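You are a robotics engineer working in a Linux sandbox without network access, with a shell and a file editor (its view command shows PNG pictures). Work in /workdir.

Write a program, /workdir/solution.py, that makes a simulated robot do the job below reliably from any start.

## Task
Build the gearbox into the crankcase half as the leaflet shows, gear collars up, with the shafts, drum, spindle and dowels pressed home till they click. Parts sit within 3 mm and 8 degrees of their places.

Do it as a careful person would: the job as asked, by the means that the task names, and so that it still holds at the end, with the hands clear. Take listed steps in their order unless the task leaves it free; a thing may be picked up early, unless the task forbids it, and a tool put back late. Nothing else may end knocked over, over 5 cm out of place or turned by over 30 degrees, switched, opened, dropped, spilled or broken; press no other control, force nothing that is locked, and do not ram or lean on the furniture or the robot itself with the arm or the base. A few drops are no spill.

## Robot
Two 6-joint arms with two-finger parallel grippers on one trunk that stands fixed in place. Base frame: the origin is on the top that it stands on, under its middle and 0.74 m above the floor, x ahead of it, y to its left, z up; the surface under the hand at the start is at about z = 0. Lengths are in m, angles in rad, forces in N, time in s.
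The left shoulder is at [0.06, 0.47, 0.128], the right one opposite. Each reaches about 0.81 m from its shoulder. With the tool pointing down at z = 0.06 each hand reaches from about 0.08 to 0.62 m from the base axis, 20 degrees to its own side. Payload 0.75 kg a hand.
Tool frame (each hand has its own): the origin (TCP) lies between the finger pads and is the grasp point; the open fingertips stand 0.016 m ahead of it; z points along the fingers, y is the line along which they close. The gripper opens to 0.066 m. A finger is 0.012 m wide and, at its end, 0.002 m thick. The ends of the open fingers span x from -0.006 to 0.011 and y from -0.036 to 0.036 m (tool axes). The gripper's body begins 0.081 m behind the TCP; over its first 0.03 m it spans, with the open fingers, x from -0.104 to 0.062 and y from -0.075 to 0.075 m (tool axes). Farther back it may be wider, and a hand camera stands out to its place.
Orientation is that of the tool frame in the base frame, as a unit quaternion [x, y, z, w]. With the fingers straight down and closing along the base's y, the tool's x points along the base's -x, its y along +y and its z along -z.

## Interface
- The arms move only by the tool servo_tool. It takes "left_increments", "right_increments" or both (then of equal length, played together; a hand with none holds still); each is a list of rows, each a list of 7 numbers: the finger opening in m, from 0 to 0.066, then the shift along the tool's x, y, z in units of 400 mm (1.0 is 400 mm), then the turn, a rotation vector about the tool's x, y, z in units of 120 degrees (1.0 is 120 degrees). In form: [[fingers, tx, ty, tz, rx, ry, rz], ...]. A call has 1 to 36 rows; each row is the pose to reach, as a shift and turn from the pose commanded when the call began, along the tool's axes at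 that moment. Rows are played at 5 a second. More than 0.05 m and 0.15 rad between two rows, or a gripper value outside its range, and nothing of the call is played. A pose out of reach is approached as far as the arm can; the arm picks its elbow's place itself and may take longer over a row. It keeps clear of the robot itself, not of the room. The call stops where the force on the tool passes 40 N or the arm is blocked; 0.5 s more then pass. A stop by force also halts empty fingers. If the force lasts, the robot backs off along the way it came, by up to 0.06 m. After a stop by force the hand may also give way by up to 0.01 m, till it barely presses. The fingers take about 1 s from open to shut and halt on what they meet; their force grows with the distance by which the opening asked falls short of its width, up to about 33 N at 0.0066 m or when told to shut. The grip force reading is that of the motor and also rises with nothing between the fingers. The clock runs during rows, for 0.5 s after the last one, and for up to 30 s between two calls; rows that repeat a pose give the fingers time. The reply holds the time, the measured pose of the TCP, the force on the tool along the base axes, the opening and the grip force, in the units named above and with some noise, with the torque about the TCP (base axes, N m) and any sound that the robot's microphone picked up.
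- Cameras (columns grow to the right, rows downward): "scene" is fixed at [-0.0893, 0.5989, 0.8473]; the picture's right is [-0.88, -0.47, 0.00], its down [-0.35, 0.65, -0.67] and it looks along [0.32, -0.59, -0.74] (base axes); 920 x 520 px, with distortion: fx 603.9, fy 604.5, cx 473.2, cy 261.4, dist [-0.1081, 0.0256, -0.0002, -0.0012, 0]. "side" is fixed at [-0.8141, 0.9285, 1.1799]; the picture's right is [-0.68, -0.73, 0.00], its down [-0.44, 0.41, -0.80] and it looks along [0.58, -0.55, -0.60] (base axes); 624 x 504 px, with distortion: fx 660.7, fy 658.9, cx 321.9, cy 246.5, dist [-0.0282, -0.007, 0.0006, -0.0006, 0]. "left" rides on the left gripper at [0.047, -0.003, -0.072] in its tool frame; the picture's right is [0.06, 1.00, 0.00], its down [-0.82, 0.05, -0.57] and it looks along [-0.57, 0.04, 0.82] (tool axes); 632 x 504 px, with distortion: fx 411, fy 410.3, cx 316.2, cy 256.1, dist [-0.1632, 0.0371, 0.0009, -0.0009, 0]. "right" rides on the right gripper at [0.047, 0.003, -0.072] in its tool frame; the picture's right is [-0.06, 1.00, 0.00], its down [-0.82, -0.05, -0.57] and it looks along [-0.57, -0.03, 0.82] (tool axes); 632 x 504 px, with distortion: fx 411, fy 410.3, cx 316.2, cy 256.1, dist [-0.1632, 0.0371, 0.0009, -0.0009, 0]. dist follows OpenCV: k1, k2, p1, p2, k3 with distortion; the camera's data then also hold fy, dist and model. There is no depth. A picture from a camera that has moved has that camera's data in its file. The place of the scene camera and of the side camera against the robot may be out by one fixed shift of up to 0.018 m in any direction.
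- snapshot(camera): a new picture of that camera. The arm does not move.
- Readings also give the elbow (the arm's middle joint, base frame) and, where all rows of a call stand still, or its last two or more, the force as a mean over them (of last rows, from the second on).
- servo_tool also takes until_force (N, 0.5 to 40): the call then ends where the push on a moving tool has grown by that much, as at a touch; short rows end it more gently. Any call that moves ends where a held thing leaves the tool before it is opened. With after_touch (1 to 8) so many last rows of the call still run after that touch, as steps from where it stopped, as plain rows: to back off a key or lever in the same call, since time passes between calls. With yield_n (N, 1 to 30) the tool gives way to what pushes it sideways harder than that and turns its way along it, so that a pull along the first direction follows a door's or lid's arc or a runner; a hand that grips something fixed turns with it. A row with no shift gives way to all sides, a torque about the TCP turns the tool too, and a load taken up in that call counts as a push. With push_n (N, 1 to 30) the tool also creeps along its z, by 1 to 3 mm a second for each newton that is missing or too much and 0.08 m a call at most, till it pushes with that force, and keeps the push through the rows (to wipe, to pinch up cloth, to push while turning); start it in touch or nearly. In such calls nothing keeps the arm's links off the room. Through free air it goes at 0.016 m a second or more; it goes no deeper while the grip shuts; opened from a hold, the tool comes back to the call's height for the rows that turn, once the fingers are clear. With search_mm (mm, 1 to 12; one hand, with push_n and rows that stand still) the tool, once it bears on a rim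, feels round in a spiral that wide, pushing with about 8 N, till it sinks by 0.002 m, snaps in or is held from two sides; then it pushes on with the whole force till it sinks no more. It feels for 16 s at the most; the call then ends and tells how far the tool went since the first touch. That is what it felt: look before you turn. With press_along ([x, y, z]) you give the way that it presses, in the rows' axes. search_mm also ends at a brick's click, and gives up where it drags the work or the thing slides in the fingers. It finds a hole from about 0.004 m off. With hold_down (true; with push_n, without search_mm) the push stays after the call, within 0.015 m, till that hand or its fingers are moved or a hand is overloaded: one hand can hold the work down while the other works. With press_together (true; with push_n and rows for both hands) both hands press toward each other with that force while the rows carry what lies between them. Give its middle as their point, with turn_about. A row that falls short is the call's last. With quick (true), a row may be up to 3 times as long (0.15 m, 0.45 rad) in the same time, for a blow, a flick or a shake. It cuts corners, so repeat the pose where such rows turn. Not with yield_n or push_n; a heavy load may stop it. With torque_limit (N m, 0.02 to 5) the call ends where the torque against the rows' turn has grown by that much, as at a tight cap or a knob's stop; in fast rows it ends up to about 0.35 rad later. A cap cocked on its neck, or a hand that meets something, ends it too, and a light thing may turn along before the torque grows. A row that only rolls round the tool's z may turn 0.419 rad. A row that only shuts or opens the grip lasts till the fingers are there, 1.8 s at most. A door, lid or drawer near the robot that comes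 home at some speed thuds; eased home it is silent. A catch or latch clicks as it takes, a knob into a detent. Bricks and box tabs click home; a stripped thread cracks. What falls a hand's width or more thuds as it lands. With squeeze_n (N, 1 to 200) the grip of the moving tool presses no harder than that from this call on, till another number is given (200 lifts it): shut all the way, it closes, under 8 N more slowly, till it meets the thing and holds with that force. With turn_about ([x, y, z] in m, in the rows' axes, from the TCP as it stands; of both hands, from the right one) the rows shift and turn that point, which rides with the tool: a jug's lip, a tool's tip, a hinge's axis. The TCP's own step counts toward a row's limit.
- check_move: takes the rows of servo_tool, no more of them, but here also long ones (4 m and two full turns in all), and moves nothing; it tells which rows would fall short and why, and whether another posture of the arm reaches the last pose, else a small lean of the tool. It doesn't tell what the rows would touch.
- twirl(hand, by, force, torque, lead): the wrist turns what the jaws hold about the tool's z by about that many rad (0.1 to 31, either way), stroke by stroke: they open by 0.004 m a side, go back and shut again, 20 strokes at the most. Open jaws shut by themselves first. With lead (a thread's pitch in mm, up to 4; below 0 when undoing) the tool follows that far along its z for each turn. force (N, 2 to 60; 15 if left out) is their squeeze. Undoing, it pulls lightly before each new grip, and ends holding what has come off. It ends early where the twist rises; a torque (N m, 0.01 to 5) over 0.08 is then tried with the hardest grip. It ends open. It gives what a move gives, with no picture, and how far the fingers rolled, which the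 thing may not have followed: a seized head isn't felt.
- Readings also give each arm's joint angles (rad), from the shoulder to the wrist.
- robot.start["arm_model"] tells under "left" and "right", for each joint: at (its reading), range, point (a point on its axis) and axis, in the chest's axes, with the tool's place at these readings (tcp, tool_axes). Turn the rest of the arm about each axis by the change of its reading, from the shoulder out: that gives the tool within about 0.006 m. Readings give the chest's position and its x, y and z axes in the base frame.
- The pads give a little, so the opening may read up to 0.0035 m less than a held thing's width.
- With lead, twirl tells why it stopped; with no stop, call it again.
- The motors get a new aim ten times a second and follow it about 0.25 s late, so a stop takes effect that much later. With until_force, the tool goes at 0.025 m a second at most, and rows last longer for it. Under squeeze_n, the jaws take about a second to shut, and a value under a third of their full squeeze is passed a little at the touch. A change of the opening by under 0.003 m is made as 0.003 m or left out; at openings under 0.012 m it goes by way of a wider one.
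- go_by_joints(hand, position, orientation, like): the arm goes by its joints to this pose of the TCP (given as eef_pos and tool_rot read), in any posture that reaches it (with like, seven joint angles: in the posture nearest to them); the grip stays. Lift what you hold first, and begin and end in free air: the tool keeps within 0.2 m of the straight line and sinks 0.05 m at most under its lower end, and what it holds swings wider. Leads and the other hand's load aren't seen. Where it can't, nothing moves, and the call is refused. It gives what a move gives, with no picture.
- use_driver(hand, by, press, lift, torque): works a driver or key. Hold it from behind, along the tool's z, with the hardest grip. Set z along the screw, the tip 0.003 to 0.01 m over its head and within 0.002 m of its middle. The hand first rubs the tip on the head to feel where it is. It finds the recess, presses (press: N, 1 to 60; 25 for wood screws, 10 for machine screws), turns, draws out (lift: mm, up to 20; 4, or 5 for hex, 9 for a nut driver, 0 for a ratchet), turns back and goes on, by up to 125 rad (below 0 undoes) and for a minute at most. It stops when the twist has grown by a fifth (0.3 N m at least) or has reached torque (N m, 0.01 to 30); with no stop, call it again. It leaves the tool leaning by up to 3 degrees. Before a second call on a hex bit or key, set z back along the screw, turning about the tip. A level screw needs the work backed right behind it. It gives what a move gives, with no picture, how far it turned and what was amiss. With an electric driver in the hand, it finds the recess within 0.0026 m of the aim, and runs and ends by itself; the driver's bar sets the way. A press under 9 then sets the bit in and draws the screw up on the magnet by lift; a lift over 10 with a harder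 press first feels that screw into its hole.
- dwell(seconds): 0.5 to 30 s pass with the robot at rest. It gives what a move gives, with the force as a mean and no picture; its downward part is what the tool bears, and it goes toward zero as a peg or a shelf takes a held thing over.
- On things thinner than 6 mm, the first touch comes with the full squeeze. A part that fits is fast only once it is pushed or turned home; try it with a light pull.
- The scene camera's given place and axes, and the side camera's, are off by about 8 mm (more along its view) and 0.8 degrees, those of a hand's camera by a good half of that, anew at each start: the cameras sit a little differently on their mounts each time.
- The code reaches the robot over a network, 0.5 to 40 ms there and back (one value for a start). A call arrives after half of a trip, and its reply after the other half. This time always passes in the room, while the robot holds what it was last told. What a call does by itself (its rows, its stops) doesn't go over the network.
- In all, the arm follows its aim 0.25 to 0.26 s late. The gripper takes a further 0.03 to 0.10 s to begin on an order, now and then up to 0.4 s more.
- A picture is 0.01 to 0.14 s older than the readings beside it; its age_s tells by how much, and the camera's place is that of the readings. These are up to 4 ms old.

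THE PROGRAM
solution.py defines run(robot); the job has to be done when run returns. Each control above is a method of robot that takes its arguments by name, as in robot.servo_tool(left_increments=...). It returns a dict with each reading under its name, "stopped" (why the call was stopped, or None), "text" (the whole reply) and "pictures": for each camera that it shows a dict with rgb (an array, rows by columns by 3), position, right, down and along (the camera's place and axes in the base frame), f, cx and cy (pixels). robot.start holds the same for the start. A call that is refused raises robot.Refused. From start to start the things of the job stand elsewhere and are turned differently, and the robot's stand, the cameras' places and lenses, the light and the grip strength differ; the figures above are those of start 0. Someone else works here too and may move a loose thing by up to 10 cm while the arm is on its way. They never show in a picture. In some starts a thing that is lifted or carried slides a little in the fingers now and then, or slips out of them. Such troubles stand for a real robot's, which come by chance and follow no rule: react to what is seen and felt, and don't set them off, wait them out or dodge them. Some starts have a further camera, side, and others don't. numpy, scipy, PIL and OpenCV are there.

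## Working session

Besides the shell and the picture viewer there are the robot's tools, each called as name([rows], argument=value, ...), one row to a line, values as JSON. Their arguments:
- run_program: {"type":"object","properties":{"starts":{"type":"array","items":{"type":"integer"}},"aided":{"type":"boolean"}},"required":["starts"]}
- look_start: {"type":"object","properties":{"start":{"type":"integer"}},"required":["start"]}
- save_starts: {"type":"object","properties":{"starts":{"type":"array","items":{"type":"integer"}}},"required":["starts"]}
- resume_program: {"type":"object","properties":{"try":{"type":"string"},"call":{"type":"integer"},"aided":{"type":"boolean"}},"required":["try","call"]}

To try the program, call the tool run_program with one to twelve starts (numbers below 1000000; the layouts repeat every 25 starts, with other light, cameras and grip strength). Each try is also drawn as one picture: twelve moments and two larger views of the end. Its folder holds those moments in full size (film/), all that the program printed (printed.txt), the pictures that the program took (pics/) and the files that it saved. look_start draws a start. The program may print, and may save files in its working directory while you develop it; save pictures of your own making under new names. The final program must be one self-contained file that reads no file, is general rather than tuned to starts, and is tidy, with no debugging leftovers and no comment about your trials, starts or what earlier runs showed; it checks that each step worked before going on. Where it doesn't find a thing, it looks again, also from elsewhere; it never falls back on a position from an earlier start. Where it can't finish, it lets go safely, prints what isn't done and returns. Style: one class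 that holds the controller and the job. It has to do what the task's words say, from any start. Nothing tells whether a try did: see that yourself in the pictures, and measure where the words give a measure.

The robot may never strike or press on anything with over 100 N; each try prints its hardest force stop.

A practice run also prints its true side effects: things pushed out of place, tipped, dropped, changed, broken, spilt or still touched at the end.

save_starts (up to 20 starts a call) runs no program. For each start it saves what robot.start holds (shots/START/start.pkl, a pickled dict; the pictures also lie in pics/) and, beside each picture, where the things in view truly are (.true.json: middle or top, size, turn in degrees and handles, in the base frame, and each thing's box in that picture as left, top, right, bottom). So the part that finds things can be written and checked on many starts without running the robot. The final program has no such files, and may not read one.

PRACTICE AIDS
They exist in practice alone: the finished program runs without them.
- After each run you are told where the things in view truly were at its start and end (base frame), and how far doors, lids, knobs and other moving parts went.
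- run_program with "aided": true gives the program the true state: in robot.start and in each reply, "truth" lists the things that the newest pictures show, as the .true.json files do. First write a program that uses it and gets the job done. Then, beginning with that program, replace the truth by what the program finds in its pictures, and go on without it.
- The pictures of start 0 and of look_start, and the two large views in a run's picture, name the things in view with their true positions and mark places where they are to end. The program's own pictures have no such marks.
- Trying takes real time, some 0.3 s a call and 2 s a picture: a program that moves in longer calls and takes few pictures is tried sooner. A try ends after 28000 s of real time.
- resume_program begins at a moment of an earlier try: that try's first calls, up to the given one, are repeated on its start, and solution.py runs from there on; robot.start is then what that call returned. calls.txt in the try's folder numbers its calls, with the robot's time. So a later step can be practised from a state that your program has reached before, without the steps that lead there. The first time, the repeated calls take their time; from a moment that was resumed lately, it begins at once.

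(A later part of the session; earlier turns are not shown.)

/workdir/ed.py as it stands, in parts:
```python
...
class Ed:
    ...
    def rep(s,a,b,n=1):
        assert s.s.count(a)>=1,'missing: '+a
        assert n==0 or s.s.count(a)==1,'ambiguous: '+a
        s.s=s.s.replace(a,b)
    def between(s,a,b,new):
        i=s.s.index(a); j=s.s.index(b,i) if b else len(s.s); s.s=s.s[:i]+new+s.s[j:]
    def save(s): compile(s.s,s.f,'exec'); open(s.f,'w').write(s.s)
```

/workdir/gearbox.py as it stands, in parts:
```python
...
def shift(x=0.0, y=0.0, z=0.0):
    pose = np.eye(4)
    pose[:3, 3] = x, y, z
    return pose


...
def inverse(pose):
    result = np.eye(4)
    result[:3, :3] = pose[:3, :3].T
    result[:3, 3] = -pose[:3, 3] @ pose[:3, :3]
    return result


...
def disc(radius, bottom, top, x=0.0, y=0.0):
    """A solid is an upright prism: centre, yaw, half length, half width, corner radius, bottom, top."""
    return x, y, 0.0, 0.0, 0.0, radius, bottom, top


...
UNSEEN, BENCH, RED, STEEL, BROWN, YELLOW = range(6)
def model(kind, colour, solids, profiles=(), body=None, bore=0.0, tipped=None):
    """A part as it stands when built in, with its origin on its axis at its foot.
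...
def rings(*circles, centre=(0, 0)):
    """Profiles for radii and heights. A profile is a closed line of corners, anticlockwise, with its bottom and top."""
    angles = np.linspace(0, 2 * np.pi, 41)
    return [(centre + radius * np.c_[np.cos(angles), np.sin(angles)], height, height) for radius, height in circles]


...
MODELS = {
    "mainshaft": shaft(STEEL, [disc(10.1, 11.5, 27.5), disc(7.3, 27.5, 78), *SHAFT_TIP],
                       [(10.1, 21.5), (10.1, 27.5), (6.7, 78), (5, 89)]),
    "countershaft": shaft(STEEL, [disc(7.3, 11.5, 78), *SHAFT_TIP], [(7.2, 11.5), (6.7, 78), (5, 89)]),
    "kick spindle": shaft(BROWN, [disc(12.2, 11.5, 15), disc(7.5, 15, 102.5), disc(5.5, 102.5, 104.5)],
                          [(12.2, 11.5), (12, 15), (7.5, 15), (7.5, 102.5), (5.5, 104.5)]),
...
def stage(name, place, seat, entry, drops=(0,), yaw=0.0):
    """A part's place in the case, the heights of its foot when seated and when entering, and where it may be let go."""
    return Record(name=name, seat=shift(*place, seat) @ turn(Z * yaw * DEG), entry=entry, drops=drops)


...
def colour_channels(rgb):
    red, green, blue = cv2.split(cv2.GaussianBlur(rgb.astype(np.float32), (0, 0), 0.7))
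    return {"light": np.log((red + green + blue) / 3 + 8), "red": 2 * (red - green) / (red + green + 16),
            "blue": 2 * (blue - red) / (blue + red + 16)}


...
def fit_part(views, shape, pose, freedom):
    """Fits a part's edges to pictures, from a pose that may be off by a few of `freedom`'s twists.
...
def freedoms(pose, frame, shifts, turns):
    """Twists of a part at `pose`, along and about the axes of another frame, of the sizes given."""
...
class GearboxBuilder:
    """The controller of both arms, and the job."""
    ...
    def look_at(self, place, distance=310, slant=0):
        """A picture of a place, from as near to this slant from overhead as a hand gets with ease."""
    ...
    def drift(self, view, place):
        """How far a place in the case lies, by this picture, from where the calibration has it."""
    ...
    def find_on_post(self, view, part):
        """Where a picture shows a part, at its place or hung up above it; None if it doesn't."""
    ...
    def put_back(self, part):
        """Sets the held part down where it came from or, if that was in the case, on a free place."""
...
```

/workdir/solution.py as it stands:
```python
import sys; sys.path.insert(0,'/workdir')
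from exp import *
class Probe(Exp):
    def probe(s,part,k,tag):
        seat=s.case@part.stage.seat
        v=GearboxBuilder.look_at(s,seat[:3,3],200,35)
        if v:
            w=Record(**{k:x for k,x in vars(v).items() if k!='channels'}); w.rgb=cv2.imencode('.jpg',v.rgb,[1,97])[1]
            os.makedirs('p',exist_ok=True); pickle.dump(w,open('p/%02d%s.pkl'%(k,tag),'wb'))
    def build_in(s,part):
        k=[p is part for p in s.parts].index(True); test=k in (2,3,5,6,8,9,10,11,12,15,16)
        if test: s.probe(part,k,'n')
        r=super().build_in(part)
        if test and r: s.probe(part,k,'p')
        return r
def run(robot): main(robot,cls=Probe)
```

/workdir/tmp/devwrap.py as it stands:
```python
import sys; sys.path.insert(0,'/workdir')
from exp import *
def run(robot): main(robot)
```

```bash
cd /workdir && cat > tmp/t46.py <<'EOF'
import sys,pickle,glob,os,numpy as np,time
from gearbox import *
np.set_printoptions(precision=2,suppress=True,linewidth=200)
class R: start={'left_width':.066,'right_width':.066}
def load(d,K,tag):
    k,n,st=pickle.load(open(f'{d}/ck{K:02d}.pkl','rb')); b=GearboxBuilder(R); b.__dict__.update(st)
    for p in b.parts: p.model=MODELS[p.name]; p.solids=p.model.solids
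    v=pickle.load(open(f'{d}/p/{K:02d}{tag}.pkl','rb')); v.rgb=cv2.imdecode(v.rgb,1); v.channels=colour_channels(v.rgb)
    p=b.parts[K]; p.pose=b.case@p.stage.seat; p.drop=p.stage.entry-p.pose[2,3]
    return b,p,v
if __name__=='__main__':
  for K in (2,3,5,6,8,9,10,11,12,15,16):
    for tag in 'np':
        out=[]
        for d in sorted(glob.glob('runs/057_start*')):
            b,p,v=load(d,K,tag); seat=shift(*b.drift(v,p.pose[:3,3]))@p.pose; f=[]
            for height in np.arange(0,p.drop+5,3):
                pose=shift(z=height)@seat
                q,found=fit_part([v],p.model,pose,freedoms(pose,pose,(0.3,0.3,0.8),(0.5+height/3,)*2+(3,))); f.append(found)
                if f[0]>0.45: break
            i=int(np.argmax(f[1:]))+1 if len(f)>1 else 0
            out.append('%.2f/%.2f@%d'%(f[0],f[i],3*i))
        print(K,p.name[:20],tag,*out,flush=True)
EOF
time python -m tmp.t46
```

```text
2 largest countershaft n 0.14/0.18@42 0.11/0.18@39 0.12/0.20@51 0.12/0.18@51 0.12/0.19@42 0.14/0.20@42
2 largest countershaft p 0.47/0.47@0 0.55/0.55@0 0.55/0.55@0 0.58/0.58@0 0.47/0.47@0 0.58/0.58@0
3 small mainshaft gear n 0.12/0.19@51 0.09/0.20@60 0.12/0.22@63 0.10/0.25@60 0.11/0.18@60 0.12/0.24@54
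3 small mainshaft gear p 0.28/0.23@24 0.29/0.32@9 0.29/0.28@6 0.28/0.29@3 0.23/0.24@6 0.32/0.33@9
5 shift fork n 0.20/0.22@3 0.19/0.20@3 0.21/0.20@33 0.20/0.19@3 0.19/0.20@3 0.21/0.20@3
5 shift fork p 0.38/0.36@3 0.44/0.42@3 0.46/0.46@0 0.47/0.47@0 0.34/0.34@3 0.45/0.45@0
6 medium mainshaft gea n 0.16/0.17@24 0.12/0.22@42 0.11/0.32@27 0.15/0.19@24 0.13/0.20@39 0.17/0.21@42
6 medium mainshaft gea p 0.30/0.30@3 0.32/0.34@3 0.28/0.30@3 0.31/0.31@3 0.33/0.33@3 0.33/0.36@3
8 shift fork n 0.22/0.22@9 0.22/0.21@3 0.17/0.21@27 0.22/0.20@6 0.18/0.17@9 0.19/0.22@9
8 shift fork p 0.41/0.42@3 0.42/0.41@3 0.44/0.45@3 0.46/0.46@0 0.42/0.38@3 0.43/0.41@3
9 large mainshaft gear n 0.15/0.15@9 0.14/0.14@30 0.14/0.14@27 0.15/0.16@6 0.13/0.17@9 0.19/0.20@30
9 large mainshaft gear p 0.42/0.39@3 0.46/0.46@0 0.44/0.41@3 0.50/0.50@0 0.37/0.35@3 0.49/0.49@0
10 smallest countershaf n 0.15/0.31@33 0.19/0.23@15 0.19/0.22@12 0.17/0.34@33 0.18/0.22@15 0.20/0.24@15
10 smallest countershaf p 0.46/0.46@0 0.57/0.57@0 0.53/0.53@0 0.56/0.56@0 0.44/0.45@3 0.56/0.56@0
11 thrust washer n 0.32/0.29@3 0.41/0.37@3 0.39/0.34@3 0.38/0.32@3 0.39/0.34@3 0.44/0.38@3
11 thrust washer p 0.41/0.30@3 0.52/0.52@0 0.44/0.34@3 0.53/0.53@0 0.53/0.53@0 0.52/0.52@0
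12 thrust washer n 0.45/0.36@3 0.49/0.49@0 0.44/0.37@3 0.47/0.47@0 0.46/0.46@0 0.48/0.48@0
12 thrust washer p 0.50/0.50@0 0.53/0.53@0 0.57/0.57@0 0.55/0.55@0 0.51/0.51@0 0.58/0.58@0
15 kick pinion n 0.16/0.31@75 0.13/0.33@75 0.12/0.28@75 0.17/0.31@75 0.14/0.24@75 0.14/0.33@75
15 kick pinion p 0.39/0.39@3 0.46/0.46@0 0.50/0.50@0 0.49/0.49@0 0.43/0.43@3 0.49/0.49@0
16 oil strainer n 0.21/0.19@9 0.20/0.20@15 0.20/0.36@12 0.21/0.18@3 0.17/0.20@15 0.19/0.19@9
16 oil strainer p 0.33/0.39@6 0.40/0.38@9 0.54/0.54@0 0.40/0.39@3 0.38/0.42@6 0.48/0.48@0
real	3m46.521s
user	5m12.729s
sys	0m21.500s
```

```bash
cd /workdir && cat > tmp/t47.py <<'EOF'
from tmp.t46 import *
bare=model("washer",STEEL,[disc(12,-3,0)],rings((7.7,0),(12,0),(12,-3)))
for K in (11,12):
    for tag in 'np':
        out=[]
        for d in sorted(glob.glob('runs/057_start*')):
            b,p,v=load(d,K,tag); pose=shift(*b.drift(v,p.pose[:3,3]))@p.pose
            q,found=fit_part([v],p.model,pose,freedoms(pose,pose,(0.3,0.3,0.8),(0.5,)*2+(3,)))
            q2,f2=fit_part([v],bare,pose,freedoms(pose,pose,(0.3,0.3,0.8),(0.5,)*2+(3,)))
            out.append('%.2f z%.1f bare %.2f |'%(found,q[2,3]-pose[2,3],f2))
        print(K,tag,*out,flush=True)
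EOF
python -m tmp.t47
```

```text
11 n 0.32 z-0.3 bare 0.48 | 0.41 z-0.6 bare 0.60 | 0.39 z-0.5 bare 0.60 | 0.38 z-0.7 bare 0.55 | 0.39 z-0.3 bare 0.58 | 0.44 z-0.4 bare 0.56 |
11 p 0.41 z-0.2 bare 0.36 | 0.52 z-0.3 bare 0.40 | 0.44 z-0.0 bare 0.35 | 0.53 z-0.3 bare 0.44 | 0.53 z0.0 bare 0.38 | 0.52 z-0.2 bare 0.44 |
12 n 0.45 z-0.4 bare 0.46 | 0.49 z-0.5 bare 0.57 | 0.44 z-0.9 bare 0.54 | 0.47 z-0.7 bare 0.60 | 0.46 z-0.3 bare 0.50 | 0.48 z-0.7 bare 0.59 |
12 p 0.50 z0.5 bare 0.27 | 0.53 z0.3 bare 0.43 | 0.57 z0.5 bare 0.33 | 0.55 z0.3 bare 0.36 | 0.51 z0.3 bare 0.42 | 0.58 z0.4 bare 0.35 |
```

```bash
cd /workdir && cat ed.py && cat > tmp/e72.py <<'EOF'
from ed import Ed
e=Ed()
e.between('    def find_on_post(self, view, part):','    # ------------------------------------------------------------ the job','''    def find_on_post(self, view, part):
        """Where a picture shows a part, at its place or hung up above it; None if it doesn't."""
        kind, seat, fits = part.model.kind, shift(*self.drift(view, part.pose[:3, 3])) @ part.pose, []
        for height in np.arange(0, max(part.drop + 5, 7 * (kind == "fork")), 3):
            start = shift(z=height) @ seat
            freedom = freedoms(start, start, (0.3, 0.3, 0.8), (0.5 + height / 3, 0.5 + height / 3, 3))
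            pose, found = fit_part([view], part.model, start, freedom)
            if kind == "washer" and part.drop > 10 and fit_part([view], BARE_COLLAR, seat, freedom)[1] > found and height < 5:
                continue
            fits.append((found - (0.08 + height / 700) * (height > 0), pose))
            if height == 0 and found > 0.4 and kind != "fork":
                break
        found, pose = max(fits, key=lambda fit: fit[0])
        return part.pose @ inverse(seat) @ pose if found > (0.22 if kind == "gear" else 0.28) else None

''')
e.rep('''view = self.look_at(seat[:3, 3], 200, 35 * (part.model.kind == "fork"))''','''view = self.look_at(seat[:3, 3], 200, 35)''')
e.rep('''                        [disc(5, 1, 23)], 3.5)}
''','''                        [disc(5, 1, 23)], 3.5)}
# What shows at a washer's place while the washer isn't there.
BARE_COLLAR = model("gear", STEEL, [disc(12, -3, 0)], rings((7.7, 0), (12, 0), (12, -3)))
''')
e.rep('''        if seat is None:
            self.put_back(part)
''','''        if seat is None:
            self.mishaps.append((hand, part.pose @ part.grip))
            self.put_back(part)
''')
e.rep('''        return (12 * max(0.0, 0.5 - shown) + 25 * max(0.0, 0.6 - steepness) + 150 * end_on
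''','''        flat = 60 * (0.68 - steepness) if part.model.kind == "dowel" else 25 * (0.6 - steepness)
        return (12 * max(0.0, 0.5 - shown) + max(0.0, flat) + 150 * end_on
''')
e.save()
EOF
python -m tmp.e72 && grep -n "def find_on_post" -A 18 gearbox.py | head -30; cat > tmp/t48.py <<'EOF'
from tmp.t46 import *
for K in (3,6,10,11,12,16):
    for tag in 'np':
        out=[]
        for d in sorted(glob.glob('runs/057_start*')):
            b,p,v=load(d,K,tag); r=b.find_on_post(v,p); out.append('-' if r is None else '%.1f'%(r[2,3]-p.pose[2,3]))
        print(K,tag,*out,flush=True)
EOF
time python -m tmp.t48
```

```text
"""Dev: small editing helpers."""
class Ed:
    def __init__(s,f='/workdir/gearbox.py'): s.f=f; s.s=open(f).read()
    def rep(s,a,b,n=1):
        assert s.s.count(a)>=1,'missing: '+a
        assert n==0 or s.s.count(a)==1,'ambiguous: '+a
        s.s=s.s.replace(a,b)
    def between(s,a,b,new):
        i=s.s.index(a); j=s.s.index(b,i) if b else len(s.s); s.s=s.s[:i]+new+s.s[j:]
    def save(s): compile(s.s,s.f,'exec'); open(s.f,'w').write(s.s)
1808:    def find_on_post(self, view, part):
1809-        """Where a picture shows a part, at its place or hung up above it; None if it doesn't."""
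1810-        kind, seat, fits = part.model.kind, shift(*self.drift(view, part.pose[:3, 3])) @ part.pose, []
1811-        for height in np.arange(0, max(part.drop + 5, 7 * (kind == "fork")), 3):
1812-            start = shift(z=height) @ seat
1813-            freedom = freedoms(start, start, (0.3, 0.3, 0.8), (0.5 + height / 3, 0.5 + height / 3, 3))
1814-            pose, found = fit_part([view], part.model, start, freedom)
1815-            if kind == "washer" and part.drop > 10 and fit_part([view], BARE_COLLAR, seat, freedom)[1] > found and height < 5:
1816-                continue
1817-            fits.append((found - (0.08 + height / 700) * (height > 0), pose))
1818-            if height == 0 and found > 0.4 and kind != "fork":
1819-                break
1820-        found, pose = max(fits, key=lambda fit: fit[0])
1821-        return part.pose @ inverse(seat) @ pose if found > (0.22 if kind == "gear" else 0.28) else None
1822-
1823-    # ------------------------------------------------------------ the job
1824-
1825-    def put_back(self, part):
1826-        """Sets the held part down where it came from or, if that was in the case, on a free place."""
3 n - - - - - -
3 p -0.5 -0.2 -0.1 -0.0 -0.2 -0.0
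6 n - - - - - -
6 p 0.2 0.0 0.4 -0.2 0.0 0.2
10 n - - - - - -
10 p -0.1 0.5 0.2 0.1 0.4 -0.0
11 n - - - - - -
11 p -0.2 -0.3 -0.0 -0.3 0.0 -0.2
12 n - - - - - -
12 p 0.5 0.3 0.5 0.3 0.3 0.4
16 n - - - - - -
16 p -0.1 -0.1 -0.4 0.0 -0.0 0.1
real	1m48.271s
user	2m33.344s
sys	0m9.552s
```

```bash
cd /workdir && cat > tmp/e73.py <<'EOF'
from ed import Ed
e=Ed()
e.rep('''(pressed or part.drop < 2.5)''','''(pressed or part.drop < max(part.stage.drops) + 2.5)''')
e.save()
EOF
python -m tmp.e73 && cp tmp/devwrap.py solution.py && cp gearbox.py tmp/gearbox_v16.py
```

```text
(no output)
```

run_program(starts=[227,230,232,233,234,236])

```text
start 227: the program ran to its end; ended at 1703 s after 903 calls; force stops 0; side effects: none; picture: runs/058_start227/film.png
truly, at the start (base frame, m): largest countershaft gear middle [0.177, -0.093, 0.008], turned 113.0 degrees; large countershaft gear middle [0.22, -0.19, 0.008], turned -56.0 degrees; small countershaft gear middle [0.213, -0.34, 0.008], turned -80.0 degrees; smallest countershaft gear middle [0.511, -0.389, 0.007], turned 168.0 degrees; small mainshaft gear middle [0.273, -0.112, 0.008], turned 51.0 degrees; medium mainshaft gear middle [0.276, 0.243, 0.008], turned -151.0 degrees; large mainshaft gear middle [0.229, 0.085, 0.007], turned 102.0 degrees; kick pinion middle [0.587, 0.268, 0.005], turned -76.0 degrees; shift fork middle [0.118, 0.295, 0.008], turned -55.0 degrees; shift fork middle [0.521, 0.005, 0.008], turned -123.0 degrees; thrust washer middle [0.408, -0.262, 0.025], turned -101.0 degrees; thrust washer middle [0.398, -0.317, 0.025], turned -101.0 degrees; oil strainer middle [0.351, -0.317, 0.033], turned -101.0 degrees; mainshaft middle [0.464, 0.343, 0.051], turned -97.0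 degrees; countershaft middle [0.458, 0.293, 0.051], turned -97.0 degrees; shift drum middle [0.151, 0.087, 0.015], turned -58.0 degrees
truly, at the end (base frame, m): largest countershaft gear middle [0.375, -0.04, 0.048], turned 31.0 degrees; large countershaft gear middle [0.375, -0.04, 0.064], turned 163.0 degrees; small countershaft gear middle [0.375, -0.04, 0.08], turned 141.0 degrees; smallest countershaft gear middle [0.375, -0.04, 0.095], turned -73.0 degrees; small mainshaft gear middle [0.375, 0.0, 0.064], turned 13.0 degrees; medium mainshaft gear middle [0.375, 0.0, 0.08], turned 49.0 degrees; large mainshaft gear middle [0.375, 0.0, 0.095], turned 162.0 degrees; kick pinion middle [0.352, -0.078, 0.05], turned -157.0 degrees; shift fork middle [0.394, -0.01, 0.09], turned 151.0 degrees; shift fork middle [0.394, -0.03, 0.074], turned -151.0 degrees; thrust washer middle [0.375, 0.0, 0.102], turned 161.0 degrees; thrust washer middle [0.375, -0.04, 0.102], turned 159.0 degrees; oil strainer middle [0.332, 0.022, 0.044], turned 91.0 degrees; mainshaft middle [0.375, 0.0, 0.073], turned 128.0 degrees; countershaft middle [0.375, -0.04, 0.073], turned 150.0 degrees; shift drum middle [0.438, -0.02, 0.068], turned -60.0 degrees
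The gearbox is built.

start 230: the program ran to its end; ended at 1976 s after 1063 calls; force stops 0; side effects: none; picture: runs/058_start230/film.png
truly, at the start (base frame, m): largest countershaft gear middle [0.437, -0.386, 0.008], turned 147.0 degrees; large countershaft gear middle [0.06, -0.117, 0.008], turned 46.0 degrees; small countershaft gear middle [0.215, -0.242, 0.008], turned 92.0 degrees; smallest countershaft gear middle [0.282, -0.221, 0.007], turned 0.0 degrees; small mainshaft gear middle [0.334, 0.315, 0.008], turned 92.0 degrees; medium mainshaft gear middle [0.312, 0.259, 0.008], turned 22.0 degrees; large mainshaft gear middle [0.102, 0.056, 0.007], turned -81.0 degrees; kick pinion middle [0.172, 0.171, 0.005], turned -123.0 degrees; shift fork middle [0.281, 0.186, 0.008], turned -29.0 degrees; shift fork middle [0.214, -0.054, 0.008], turned -44.0 degrees; thrust washer middle [0.581, -0.238, 0.025], turned -86.0 degrees; thrust washer middle [0.584, -0.294, 0.025], turned -86.0 degrees; oil strainer middle [0.539, -0.305, 0.033], turned -86.0 degrees; mainshaft middle [0.493, 0.335, 0.051], turned -81.0 degrees; countershaft middle [0.501, 0.286, 0.051], turned -81.0 degrees; shift drum middle [0.428, 0.192, 0.015], turned 123.0 degrees
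truly, at the end (base frame, m): largest countershaft gear middle [0.375, -0.04, 0.048], turned -31.0 degrees; large countershaft gear middle [0.375, -0.04, 0.064], turned -43.0 degrees; small countershaft gear middle [0.375, -0.04, 0.08], turned -68.0 degrees; smallest countershaft gear middle [0.375, -0.04, 0.095], turned -179.0 degrees; small mainshaft gear middle [0.375, 0.0, 0.064], turned -60.0 degrees; large mainshaft gear middle [0.375, 0.0, 0.095], turned 1.0 degrees; kick pinion middle [0.351, -0.078, 0.05], turned 178.0 degrees; shift fork middle [0.394, -0.029, 0.074], turned -151.0 degrees; shift fork middle [0.394, -0.01, 0.09], turned 152.0 degrees; thrust washer middle [0.375, -0.04, 0.102], turned -23.0 degrees; thrust washer middle [0.375, 0.0, 0.102], turned -35.0 degrees; oil strainer middle [0.332, 0.022, 0.044], turned -90.0 degrees; mainshaft middle [0.375, 0.0, 0.073], turned 167.0 degrees; countershaft middle [0.375, -0.04, 0.073], turned -168.0 degrees; shift drum middle [0.438, -0.02, 0.068], turned 54.0 degrees; kick spindle middle [0.351, -0.078, 0.08], turned -88.0 degrees
The gearbox is built.

start 232: the program ran to its end; ended at 2052 s after 1094 calls; force stops 0; side effects: none; picture: runs/058_start232/film.png
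truly, at the start (base frame, m): largest countershaft gear middle [0.228, -0.274, 0.008], turned -101.0 degrees; large countershaft gear middle [0.328, -0.31, 0.008], turned -46.0 degrees; small countershaft gear middle [0.211, -0.154, 0.008], turned -91.0 degrees; smallest countershaft gear middle [0.349, -0.214, 0.007], turned 118.0 degrees; small mainshaft gear middle [0.349, 0.237, 0.008], turned 74.0 degrees; medium mainshaft gear middle [0.595, 0.254, 0.008], turned 16.0 degrees; large mainshaft gear middle [0.262, 0.139, 0.007], turned -82.0 degrees; kick pinion middle [0.318, 0.343, 0.005], turned -36.0 degrees; shift fork middle [0.075, 0.166, 0.008], turned 20.0 degrees; shift fork middle [0.516, -0.056, 0.008], turned 15.0 degrees; thrust washer middle [0.47, -0.249, 0.025], turned -59.0 degrees; thrust washer middle [0.499, -0.297, 0.025], turned -59.0 degrees; oil strainer middle [0.463, -0.327, 0.033], turned -59.0 degrees; mainshaft middle [0.468, 0.335, 0.051], turned -100.0 degrees; countershaft middle [0.46, 0.286, 0.051], turned -100.0 degrees; shift drum middle [0.285, 0.26, 0.015], turned 55.0 degrees
truly, at the end (base frame, m): largest countershaft gear middle [0.375, -0.04, 0.048], turned 140.0 degrees; large countershaft gear middle [0.375, -0.04, 0.064], turned 136.0 degrees; small countershaft gear middle [0.375, -0.04, 0.08], turned 131.0 degrees; smallest countershaft gear middle [0.375, -0.04, 0.095], turned -103.0 degrees; small mainshaft gear middle [0.375, 0.0, 0.064], turned -66.0 degrees; medium mainshaft gear middle [0.375, 0.0, 0.08], turned -14.0 degrees; large mainshaft gear middle [0.375, 0.0, 0.095], turned 29.0 degrees; kick pinion middle [0.352, -0.078, 0.05], turned -92.0 degrees; shift fork middle [0.394, -0.03, 0.074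], turned -150.0 degrees; shift fork middle [0.394, -0.01, 0.09], turned 151.0 degrees; thrust washer middle [0.375, -0.04, 0.103], turned -57.0 degrees; thrust washer middle [0.375, 0.0, 0.102], turned -20.0 degrees; oil strainer middle [0.332, 0.023, 0.044], turned -90.0 degrees; mainshaft middle [0.375, 0.0, 0.073], turned 133.0 degrees; countershaft middle [0.375, -0.04, 0.073], turned 151.0 degrees; shift drum middle [0.438, -0.02, 0.068], turned 64.0 degrees
The gearbox is built.

start 233: the program ran to its end; ended at 1955 s after 1067 calls; force stops 0; side effects: none; picture: runs/058_start233/film.png
truly, at the start (base frame, m): largest countershaft gear middle [0.201, -0.053, 0.008], turned -20.0 degrees; large countershaft gear middle [0.152, -0.152, 0.008], turned -160.0 degrees; small countershaft gear middle [0.178, -0.352, 0.008], turned -29.0 degrees; smallest countershaft gear middle [0.227, 0.071, 0.007], turned -176.0 degrees; small mainshaft gear middle [0.17, 0.254, 0.008], turned 75.0 degrees; medium mainshaft gear middle [0.344, 0.261, 0.008], turned 92.0 degrees; large mainshaft gear middle [0.266, 0.157, 0.007], turned -134.0 degrees; kick pinion middle [0.485, 0.222, 0.005], turned -160.0 degrees; shift fork middle [0.297, 0.353, 0.008], turned -121.0 degrees; shift fork middle [0.114, 0.076, 0.008], turned 168.0 degrees; thrust washer middle [0.474, -0.267, 0.025], turned -72.0 degrees; thrust washer middle [0.491, -0.321, 0.025], turned -72.0 degrees; oil strainer middle [0.45, -0.343, 0.033], turned -72.0 degrees; mainshaft middle [0.411, 0.348, 0.051], turned -87.0 degrees; countershaft middle [0.413, 0.298, 0.051], turned -87.0 degrees; shift drum middle [0.058, 0.28, 0.015], turned 12.0 degrees
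truly, at the end (base frame, m): largest countershaft gear middle [0.375, -0.04, 0.048], turned -89.0 degrees; large countershaft gear middle [0.375, -0.04, 0.064], turned 101.0 degrees; small countershaft gear middle [0.375, -0.04, 0.08], turned -157.0 degrees; smallest countershaft gear middle [0.375, -0.04, 0.095], turned 164.0 degrees; small mainshaft gear middle [0.375, 0.0, 0.064], turned -157.0 degrees; medium mainshaft gear middle [0.375, 0.0, 0.08], turned -38.0 degrees; large mainshaft gear middle [0.375, 0.0, 0.095], turned -23.0 degrees; kick pinion middle [0.352, -0.078, 0.05], turned -136.0 degrees; shift fork middle [0.394, -0.011, 0.09], turned 151.0 degrees; shift fork middle [0.394, -0.029, 0.074], turned -150.0 degrees; thrust washer middle [0.375, 0.0, 0.102], turned -9.0 degrees; thrust washer middle [0.375, -0.04, 0.102], turned -21.0 degrees; oil strainer middle [0.332, 0.022, 0.044], turned -89.0 degrees; mainshaft middle [0.375, 0.0, 0.073], turned 105.0 degrees; countershaft middle [0.375, -0.04, 0.073], turned 149.0 degrees; shift drum middle [0.438, -0.02, 0.068], turned 45.0 degrees
The gearbox is built.

start 234: the program ran to its end; ended at 2034 s after 1066 calls; force stops 0; side effects: none; picture: runs/058_start234/film.png
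truly, at the start (base frame, m): largest countershaft gear middle [0.288, -0.306, 0.008], turned -44.0 degrees; large countershaft gear middle [0.427, -0.411, 0.008], turned -96.0 degrees; small countershaft gear middle [0.202, -0.145, 0.008], turned -171.0 degrees; smallest countershaft gear middle [0.473, -0.079, 0.007], turned 40.0 degrees; small mainshaft gear middle [0.222, 0.051, 0.008], turned 73.0 degrees; medium mainshaft gear middle [0.097, -0.021, 0.008], turned -45.0 degrees; large mainshaft gear middle [0.291, 0.31, 0.007], turned 94.0 degrees; kick pinion middle [0.476, 0.085, 0.005], turned 120.0 degrees; shift fork middle [0.587, 0.272, 0.008], turned 63.0 degrees; shift fork middle [0.082, 0.15, 0.008], turned 168.0 degrees; thrust washer middle [0.45, -0.216, 0.025], turned -92.0 degrees; thrust washer middle [0.448, -0.272, 0.025], turned -92.0 degrees; oil strainer middle [0.401, -0.278, 0.033], turned -92.0 degrees; mainshaft middle [0.384, 0.338, 0.051], turned -79.0 degrees; countershaft middle [0.394, 0.289, 0.051], turned -79.0 degrees; shift drum middle [0.514, 0.0, 0.015], turned 178.0 degrees
truly, at the end (base frame, m): largest countershaft gear middle [0.325, -0.04, 0.048], turned 132.0 degrees; large countershaft gear middle [0.325, -0.04, 0.064], turned 85.0 degrees; small countershaft gear middle [0.325, -0.04, 0.08], turned 98.0 degrees; smallest countershaft gear middle [0.325, -0.04, 0.095], turned 69.0 degrees; small mainshaft gear middle [0.325, 0.0, 0.064], turned -158.0 degrees; medium mainshaft gear middle [0.325, 0.0, 0.08], turned 67.0 degrees; large mainshaft gear middle [0.325, 0.0, 0.095], turned -84.0 degrees; kick pinion middle [0.302, -0.078, 0.05], turned 40.0 degrees; shift fork middle [0.344, -0.03, 0.074], turned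 -150.0 degrees; shift fork middle [0.344, -0.01, 0.09], turned 151.0 degrees; thrust washer middle [0.325, 0.0, 0.102], turned -20.0 degrees; thrust washer middle [0.325, -0.04, 0.102], turned -10.0 degrees; oil strainer middle [0.282, 0.022, 0.044], turned 90.0 degrees; mainshaft middle [0.325, 0.0, 0.073], turned 98.0 degrees; countershaft middle [0.325, -0.04, 0.073], turned 139.0 degrees; shift drum middle [0.388, -0.02, 0.068], turned 170.0 degrees
The gearbox is built.

start 236: the program ran to its end; ended at 1960 s after 1048 calls; force stops 0; side effects: none; picture: runs/058_start236/film.png
truly, at the start (base frame, m): largest countershaft gear middle [0.172, -0.093, 0.008], turned -121.0 degrees; large countershaft gear middle [0.466, -0.156, 0.008], turned -60.0 degrees; small countershaft gear middle [0.208, -0.23, 0.008], turned 78.0 degrees; smallest countershaft gear middle [0.251, -0.297, 0.007], turned -171.0 degrees; small mainshaft gear middle [0.418, 0.237, 0.008], turned 8.0 degrees; medium mainshaft gear middle [0.34, 0.324, 0.008], turned 66.0 degrees; large mainshaft gear middle [0.132, 0.191, 0.007], turned -149.0 degrees; kick pinion middle [0.363, 0.125, 0.005], turned -150.0 degrees; shift fork middle [0.052, 0.24, 0.008], turned -69.0 degrees; shift fork middle [0.172, 0.08, 0.008], turned 119.0 degrees; thrust washer middle [0.445, -0.287, 0.025], turned -93.0 degrees; thrust washer middle [0.441, -0.343, 0.025], turned -93.0 degrees; oil strainer middle [0.395, -0.348, 0.033], turned -93.0 degrees; mainshaft middle [0.472, 0.324, 0.051], turned -87.0 degrees; countershaft middle [0.475, 0.274, 0.051], turned -87.0 degrees; shift drum middle [0.264, 0.231, 0.015], turned 81.0 degrees
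truly, at the end (base frame, m): largest countershaft gear middle [0.325, -0.09, 0.048], turned 170.0 degrees; large countershaft gear middle [0.325, -0.09, 0.064], turned 21.0 degrees; small countershaft gear middle [0.325, -0.09, 0.08], turned -66.0 degrees; smallest countershaft gear middle [0.325, -0.09, 0.095], turned -3.0 degrees; small mainshaft gear middle [0.325, -0.05, 0.064], turned -73.0 degrees; medium mainshaft gear middle [0.325, -0.05, 0.08], turned -113.0 degrees; large mainshaft gear middle [0.325, -0.05, 0.095], turned -39.0 degrees; kick pinion middle [0.302, -0.128, 0.05], turned -168.0 degrees; shift fork middle [0.344, -0.08, 0.074], turned -149.0 degrees; shift fork middle [0.344, -0.06, 0.09], turned 151.0 degrees; thrust washer middle [0.325, -0.05, 0.102], turned 30.0 degrees; thrust washer middle [0.325, -0.09, 0.102], turned 177.0 degrees; oil strainer middle [0.282, -0.027, 0.044], turned 91.0 degrees; mainshaft middle [0.325, -0.05, 0.073], turned 141.0 degrees; countershaft middle [0.325, -0.09, 0.073], turned 150.0 degrees; shift drum middle [0.388, -0.07, 0.068], turned 53.0 degrees
The gearbox is built.
```

```bash
cd /workdir && cat > chk.sh <<'EOF'
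#!/bin/bash
cd /workdir; python taps.py $1 | cut -c1-220
for d in runs/$1_start*; do echo "== $d snaps $(grep -ac snap $d/log.txt)"; grep -a -E "SLIPPED|FORGET|NOT SEEN|MISSING|pop|thud|force" $d/log.txt | cut -c1-150 | head -${2:-12}; done
EOF
chmod +x chk.sh; ./chk.sh 058
```

```text
058_start227 CS1. MS1. g1. g1. g1. FK1. g1. g1. FK1. g1. g1. W1. W1. SP7. DR1. PI1 PI1. ST1. DO1p. DO1 DO1p. L0 [901 1290s
058_start230 CS1. MS1. g1. g1. g1. FK1. g1. g1. FK1. g1. g1. W1. W1. SP2. DR1. PI1. ST2. DO1pp DO1 DO1p. DO1ppp DO1 DO1 DO2p. L0 [1061 1509s
058_start232 CS1. MS1. g1. g1. g1. FK1 FK1. g1. g0F g1. FK1 FK1. g1. g1. W1. W1. SP1. DR1. PI1 PI1. ST1. DO1 DO2pp DO1 DO5p. DO1pp DO1 DO4p. L0 [1092 1598s
058_start233 CS1. MS1. g1. g0F g1. g1. FK0!SF FK1. g1. g1. FK0!SF L3 FK1. g1. g1. W1. W1. SP1. DR1. PI1 PI1. ST1. DO5p. DO1 DO2ppp DO1 DO1p. L0 [1065 1556s
058_start234 CS1. MS1. g1. g1. g1. FK1 FK1. g1. g1. FK1. g1. g1. W1. W1. SP1. DR0F DR1 DR1. PI1. ST2 ST2. DO1 DO3p. DO1pppp DO1 DO1p. L0 [1064 1583s
058_start236 CS1. MS1. g1. g1. g1. FK1 FK1. g1. g1. FK1. g2. g1. W1. W1. SP1. DR1. PI1. ST2 ST1. DO5pp DO1 DO1p. DO1ppp DO1 DO1p. L0 [1046 1505s
== runs/058_start227 snaps 6
== runs/058_start230 snaps 6
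== runs/058_start232 snaps 6
[340 429s]    rest moved [0. 0. 0.] rot [ 0. -0.  0.] tilt 0.0 found 0.01  MISSING
[343 431s] FORGET small countershaft gear
== runs/058_start233 snaps 6
[178 240s]    rest moved [0. 0. 0.] rot [0. 0. 0.] tilt 0.0 found 0.00  MISSING
[181 241s] FORGET small mainshaft gear
[273 339s] SLIPPED shift fork width 0.0 at [156.7  61.5 166.8]
[273 339s] FORGET shift fork
[410 499s] SLIPPED shift fork width 0.0 at [328.5 351.2 160.2]
[411 499s] FORGET shift fork
== runs/058_start234 snaps 6
[611 875s]    rest moved [0. 0. 0.] rot [ 0.  0. -0.] tilt 90.0 found 0.22  MISSING
[614 877s] FORGET shift drum
[709 1082s]    seat moved [ 0.  -0.   0.2] rot [0.  1.2 0.9] tilt 1.2 found 0.08  drop 16.0 -> NOT SEEN
== runs/058_start236 snaps 6
```

```bash
cd /workdir && awk '{l=length($0); if(l>120) c++; if(l>130) d++; if(l>140) e++} END{print c,d,e}' gearbox.py; awk 'length($0)>120{print NR": "$0}' gearbox.py; python -m pyflakes gearbox.py 2>&1 | head
```

```text
82 24 4
134:         torque[:carried_by] += 9.81e-3 * mass * (lever[:, 0] * axes[:carried_by, 1] - lever[:, 1] * axes[:carried_by, 0])
238:                   body=np.array(body or solids), bore=bore, tipped=tipped, middle=((points.min(0) + points.max(0)) / 2).round(),
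255:     return model("gear", STEEL, solids, rings((7.6, 0), (7.6, solids[-1][7]), *((solid[5], z) for solid in solids for z in solid[6:])))
317:     stage("small mainshaft gear", MAIN, 56, 117.5, (0, 8)), stage("large countershaft gear", COUNTER, 56, 117.5, (0, 8)),
319:     stage("medium mainshaft gear", MAIN, 72, 117.5, (0, 8)), stage("small countershaft gear", COUNTER, 72, 117.5, (0, 8)),
321:     stage("large mainshaft gear", MAIN, 88, 117.5, (0, 6)), stage("smallest countershaft gear", COUNTER, 88, 117.5, (0, 6)),
335:         disc(12, 0, 40, *DRUM), *(disc(10, 0, 55, *place) for place in DOWELS), disc(7, 0, 66, *RAIL), disc(5, 0, 106.5, *RAIL),
337:         *(disc(7, 0, 54, *lug) for lug in ((-62, 33), (-62, -77), (-12, -113), (75, -58), (87, 2), (55, 72), (42, 101), (-14, 114))),
340:          *(disc(radius, 0, top, *SHOULDER[hand][:2]) for hand in SIDE for radius, top in ((108, 16), (72, 90), (64, 200)))]
343:            slots=(("mainshaft", shift(-80.5, 0, 6)), ("countershaft", shift(-30.5, 0, 6)), ("kick spindle", shift(79.5, 0, 6)))),
346:            slots=(("thrust washer", shift(-29, 27, 24)), ("thrust washer", shift(27, 27, 24)), ("oil strainer", shift(37, -21, 16)))))
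419:         heights = np.arange(bottom + spacing, top - spacing / 2, spacing)[:, None] if top - bottom > 2.5 else np.zeros((0, 1))
425:         rim, before, after = (np.c_[np.interp(at, lengths, corners[:, 0]), np.interp(at, lengths, corners[:, 1]), 0 * at]
473:                 match, strength = edge_match(view, pixels[:, None] + steps[:, None] * normals[:, None], normals[:, None])
487:                 step = np.linalg.solve(rows.T * weight @ rows + np.eye(len(freedom)), rows.T * weight @ misses - weights)
500:         scores += (values @ (normals[some, 0] - 1j * normals[some, 1]) ** 2).real / max(values.shape[1], 30) / len(views)
504:         scores -= 0.1 * (np.linalg.norm((trials - starts[-1]) @ (freedom * [1, 1, 1, 15, 15, 15]), axis=1) < spacing * 2)
575:     return tuple(np.clip(((points - GRID[0, 0])[..., axis] / CELL).round().astype(np.int32), 0, GRID.shape[axis] - 1) for axis in (0, 1))
632:     colours = cv2.warpAffine(tints(view), np.c_[np.eye(2), reach - corner], tuple(size + 2 * reach), flags=cv2.INTER_NEAREST)
635:     scores = (cv2.matchTemplate((own + 0.4 * (colours > RED) * ~own).astype(np.float32), np.float32(lining / lining.sum()), cv2.TM_CCORR)
636:               + cv2.matchTemplate((bare + 0.5 * ~bare * ~own).astype(np.float32), np.float32(outside / outside.sum()), cv2.TM_CCORR) - 1)
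646:     points = carry(pose, radii[:, None, None] * np.c_[np.cos(angles), np.sin(angles), 0 * angles] + Z * 10 * (pose[2, 2] > 0))
707:     spins = [turn(Z * angle) for angle in np.arange(0, 360 if shape.kind in ("shaft", "fork", "strainer") else 180, 15) * DEG]
721:     (0, 0, 40, 12.85, "red", -1), (0, 0, 40, 9.2, "red", 1), (0, -40, 40, 12.85, "red", -1), (0, -40, 40, 9.2, "red", 1),
732: CASE_VIEWS = ((0, 15, 270), (-50, 15, 230), (-100, 25, 220), (0, 35, 250), (50, 15, 230), (100, 25, 220), (170, 25, 230), (0, 5, 200))
756:         if links[3] < 0 or len(hole) < 24 or not 0.25 < cv2.contourArea(hole) / cv2.contourArea(contours[links[3]]) < 0.75:
777:         points, normals, channels, signs = (item[:count] for item in case_edges(carry(inverse(pose), view.camera[:3, 3])))
882:         self.seatings[hand].append(twist_of(inverse(arm_chain(hand, self.joints(hand))[0] @ CAMERA_MOUNT[hand]) @ given))
906:             rows = [[self.opening[hand] / 1000, *(twist[:3] / 400).tolist(), *(twist[3:] / (120 * DEG)).tolist()] for twist in twists]
977:         dense = np.concatenate([np.linspace(a, b, 6, endpoint=False) for a, b in zip(corners, corners[1:])] + [corners[-1:]])
1015:             if self.slide(hand, point, place - Z, 1.2, touching=True) or carry(self.tool(hand), point)[2] < place[2] + 1:
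1022:         self.reading = self.listen(self.robot.servo_tool(**{hand + "_increments": [[opening / 1000, 0, 0, 0, 0, 0, 0]] * rows}))
1052:                 self.follow(hand, [self.joints_for(hand, within_reach(hand, self.viewpoint(hand, target, distance, attitude)))])
1081:         fit = least_squares(misfit, least_squares(misfit, np.zeros(28), max_nfev=6).x, loss="soft_l1", f_scale=2, max_nfev=15)
1101:                 close = (abs(points - centres[near].mean(0)) < np.ptp(centres[near], axis=0) + extents[near].max() + 20).all(1)
1133:             lengthwise, leans = np.arctan2(axis[1], axis[0]) + np.array([0, np.pi]), np.arange(-70, 71, 10 if tight else 5) * DEG
1135:                      "drum": [(52, -5, 9, 30, lengthwise), (40, -4, 9, 30, lengthwise), (40, 7.5, 15, 56, lengthwise + np.pi / 2)],
1137:                      "strainer": [(27, -1.9, 2.5, 36, lengthwise)], "shaft": [(shape.height - 22, -5, 5, 15, lengthwise)]}
1149:                      "dowel": [(20, -5, 4, 10, headings)], "strainer": [(29, -5, 5, 5, square), (29, -5, 5, 36, square + np.pi / 2)]}
1166:         mishaps = sum(hand == pick.hand and np.linalg.norm(twist_of(inverse(pose) @ pick.stance) * [1, 1, 1, 70, 70, 70]) < 30
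1181:         """How poorly a camera sees a part's foot and a fork's prongs: too flat, end-on, at the picture's edge or hidden."""
1211:                 best = min(best, (self.release_cost(part, pick, goal, pose) + penalty, pose), key=lambda option: option[0])
1229:         things = [*self.fixtures, *self.racks.values(), *(part for part in self.parts if part.pose is not None and part.pose is not near)]
1230:         room = cv2.distanceTransform(np.uint8(WORK_AREA & (relief(things + self.clutter) == 0)), cv2.DIST_L2, 3)[::20, ::20] * CELL
1232:         cost = np.linalg.norm(places - near[:3, 3], axis=-1) / 4 + np.linalg.norm(places - [220, 0, 0], axis=-1) / 2 - 2 * np.minimum(room, 90)
1237:         options = [(self.pick_cost(part, pick), pick) for pick in picks if carry(rest @ pick.grip, HAND_BODY)[:, 2].min() > 0]
1247:         """The cheapest way to lay a part down elsewhere, as `rest`, so that it can be taken on from there, as `after`."""
1253:                 cost, pick = min(((cost + self.best_release(part, pick, stop)[0], pick) for cost, pick in picks), key=lambda option: option[0])
1263:         """The cheapest way to draw a dowel that is in head first, and lay it so that it can go in the other way round."""
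1270:                 cost = out.cost + (min(40, self.plan(part, self.holds(part, rest), goal).cost) if out.cost < best.cost else 0)
1274:                     best = Record(**{**vars(out), "cost": cost, "pose": pose, "stance": stance, "grip": inverse(pose) @ stance,
1282:         goal = Record(pose=self.case @ stage.seat, drops=stage.drops, spins={"fork": 1, "strainer": 2}.get(part.model.kind, 36),
1302:         """Joint angles near these with the tool at a height: straight above if the arm can, else swung up by one joint."""
1362:                 best = min(best, (cost + self.stance_cost(hand, pose, (66,), 0), hand, pose), key=lambda option: option[0])
1386:         sheet = carry(inverse(self.case), max(patches(ahead & (shares[BENCH] < 0.2) & shares[BENCH:].any(0), 60), key=len))
1387:         front = np.median([sheet[abs(sheet[:, 1] - y) < CELL, 0].min() for y in np.percentile(sheet[:, 1], np.arange(5, 96, 5))])
1404:         wood = cv2.morphologyEx(np.uint8((shares[BROWN] > 0.3) & (shares[BENCH] < 0.35)), cv2.MORPH_CLOSE, np.ones((7, 7)))
1412:                 pose, _ = fit_part(best_views(views, centre, length / 2, 3), shape, pose, freedoms(pose, pose, (2, 2, 0), (0, 0, 1.5)))
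1425:         return freedoms(pose, shift(*carry(pose, shape.middle)), (reach, reach, 3 * propped), (5 * propped, 5 * propped, 5))
1431:             fit, pose = match_silhouette(views[0], shape, settled(shape, centre @ levelled(shape, pose), self.ground), reach)
1457:             fits = [self.examine(views, shape, way) for pose in poses for way in look_alikes(shape, pose, name in fallen)]
1460:                 best = max(fits, key=lambda fit: fit.found - 0.1 * (fit.pose[2, 2] < -0.7) if shape.kind == "gear" else fit.score)
1475:         rivals = [other for other in self.finds if np.linalg.norm(other.centre - find.centre) < (other.reach + find.reach) / 2.3]
1502:         self.clutter = [Record(pose=np.eye(4), solids=[disc(11, 0, 40, x, y) for x, y, _ in GRID[::8, ::8][strange]])] * bool(strange.any())
1511:         clear, bare = ~widened(~seen, 14), shares[BENCH] + shares[RED] * self.on_plate(GRID, 3) + shares[BROWN] * on_rack
1513:         self.finds = [find for find in self.finds if find.centre[2] > 20 or bare[cells_near(find.centre, 12)].mean() < 0.9]
1515:         fixed = widened(relief([*self.fixtures[:1], Record(pose=self.case, solids=CASE[1:]), *self.fixtures[2:]]) > 0, 5)
1518:         loose = [part for part in self.parts if not part.built and (part.pose is None or part.pose[2, 2] < 0.7 or part.pose[2, 3] < 3)]
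1531:         self.fixtures.append(Record(pose=self.case @ shift(170, 0) @ turn(Y * 25 * DEG), solids=[block((0, 0), (250, 0), 500, 0, 320)]))
1571:         self.finds = [other.find for other in self.parts if other is not part and any(find is other.find for find in self.finds)]
1594:         pose, found = fit_part([view], part.model, before, np.array([*freedoms(before, pads, (1.2, 0.4, 1.2), (0.5, 3, 0.5)), *roll]))
1599:             other, share = fit_part([view], part.model, start, np.array([*freedoms(start, pads, (2.5, 0.6, 2.5), (0.5, 5, 0.5)), *roll]))
1600:             merit = share - 0.04 - 0.02 * np.sqrt(np.linalg.norm(carry(other @ inverse(before), pads[:3, 3]) - pads[:3, 3]))
1610:         assembly = Record(body=[(*solid[:6], 24, solid[7]) for solid in CASE if solid[5] > 0 and 24 < solid[7] != 54], profiles=list(CASE_RINGS), bore=0)
1614:                 assembly.body += [disc(radius, bottom + z, top + z, x, y) for *_, radius, bottom, top in part.solids if radius]
1615:                 assembly.profiles += [(line + (x, y), top + z, top + z) for line, bottom, top in part.model.profiles if bottom == top]
1623:             pose, found = fit_part([view], assembly, self.case, freedoms(self.case, shift(*place), (reach, reach, 0.7 * reach), (0.25,) * 3))
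1646:         if (moved < 4 or guided) and self.close_in(hand, pads, carry(part.pose @ stance, pads) - Z * plan.sink, 0.7, 1.2):
1770:                 part.drop = self.ease_down(part, place[2] + release[2, 3] - goal.entry) + release[2, 3] - goal.pose[2, 3]
1791:         hand, stance = min(stances, key=lambda option: self.stance_cost(*option, (0,), 30, part) + 2 * (option[0] != part.hand))
1815:             if kind == "washer" and part.drop > 10 and fit_part([view], BARE_COLLAR, seat, freedom)[1] > found and height < 5:
1832:         self.lay_down(part, min(places, key=lambda pose: self.stance_cost(part.hand, pose @ part.grip, (part.width + 8,), 40, part)))
python3.13: No module named pyflakes
```

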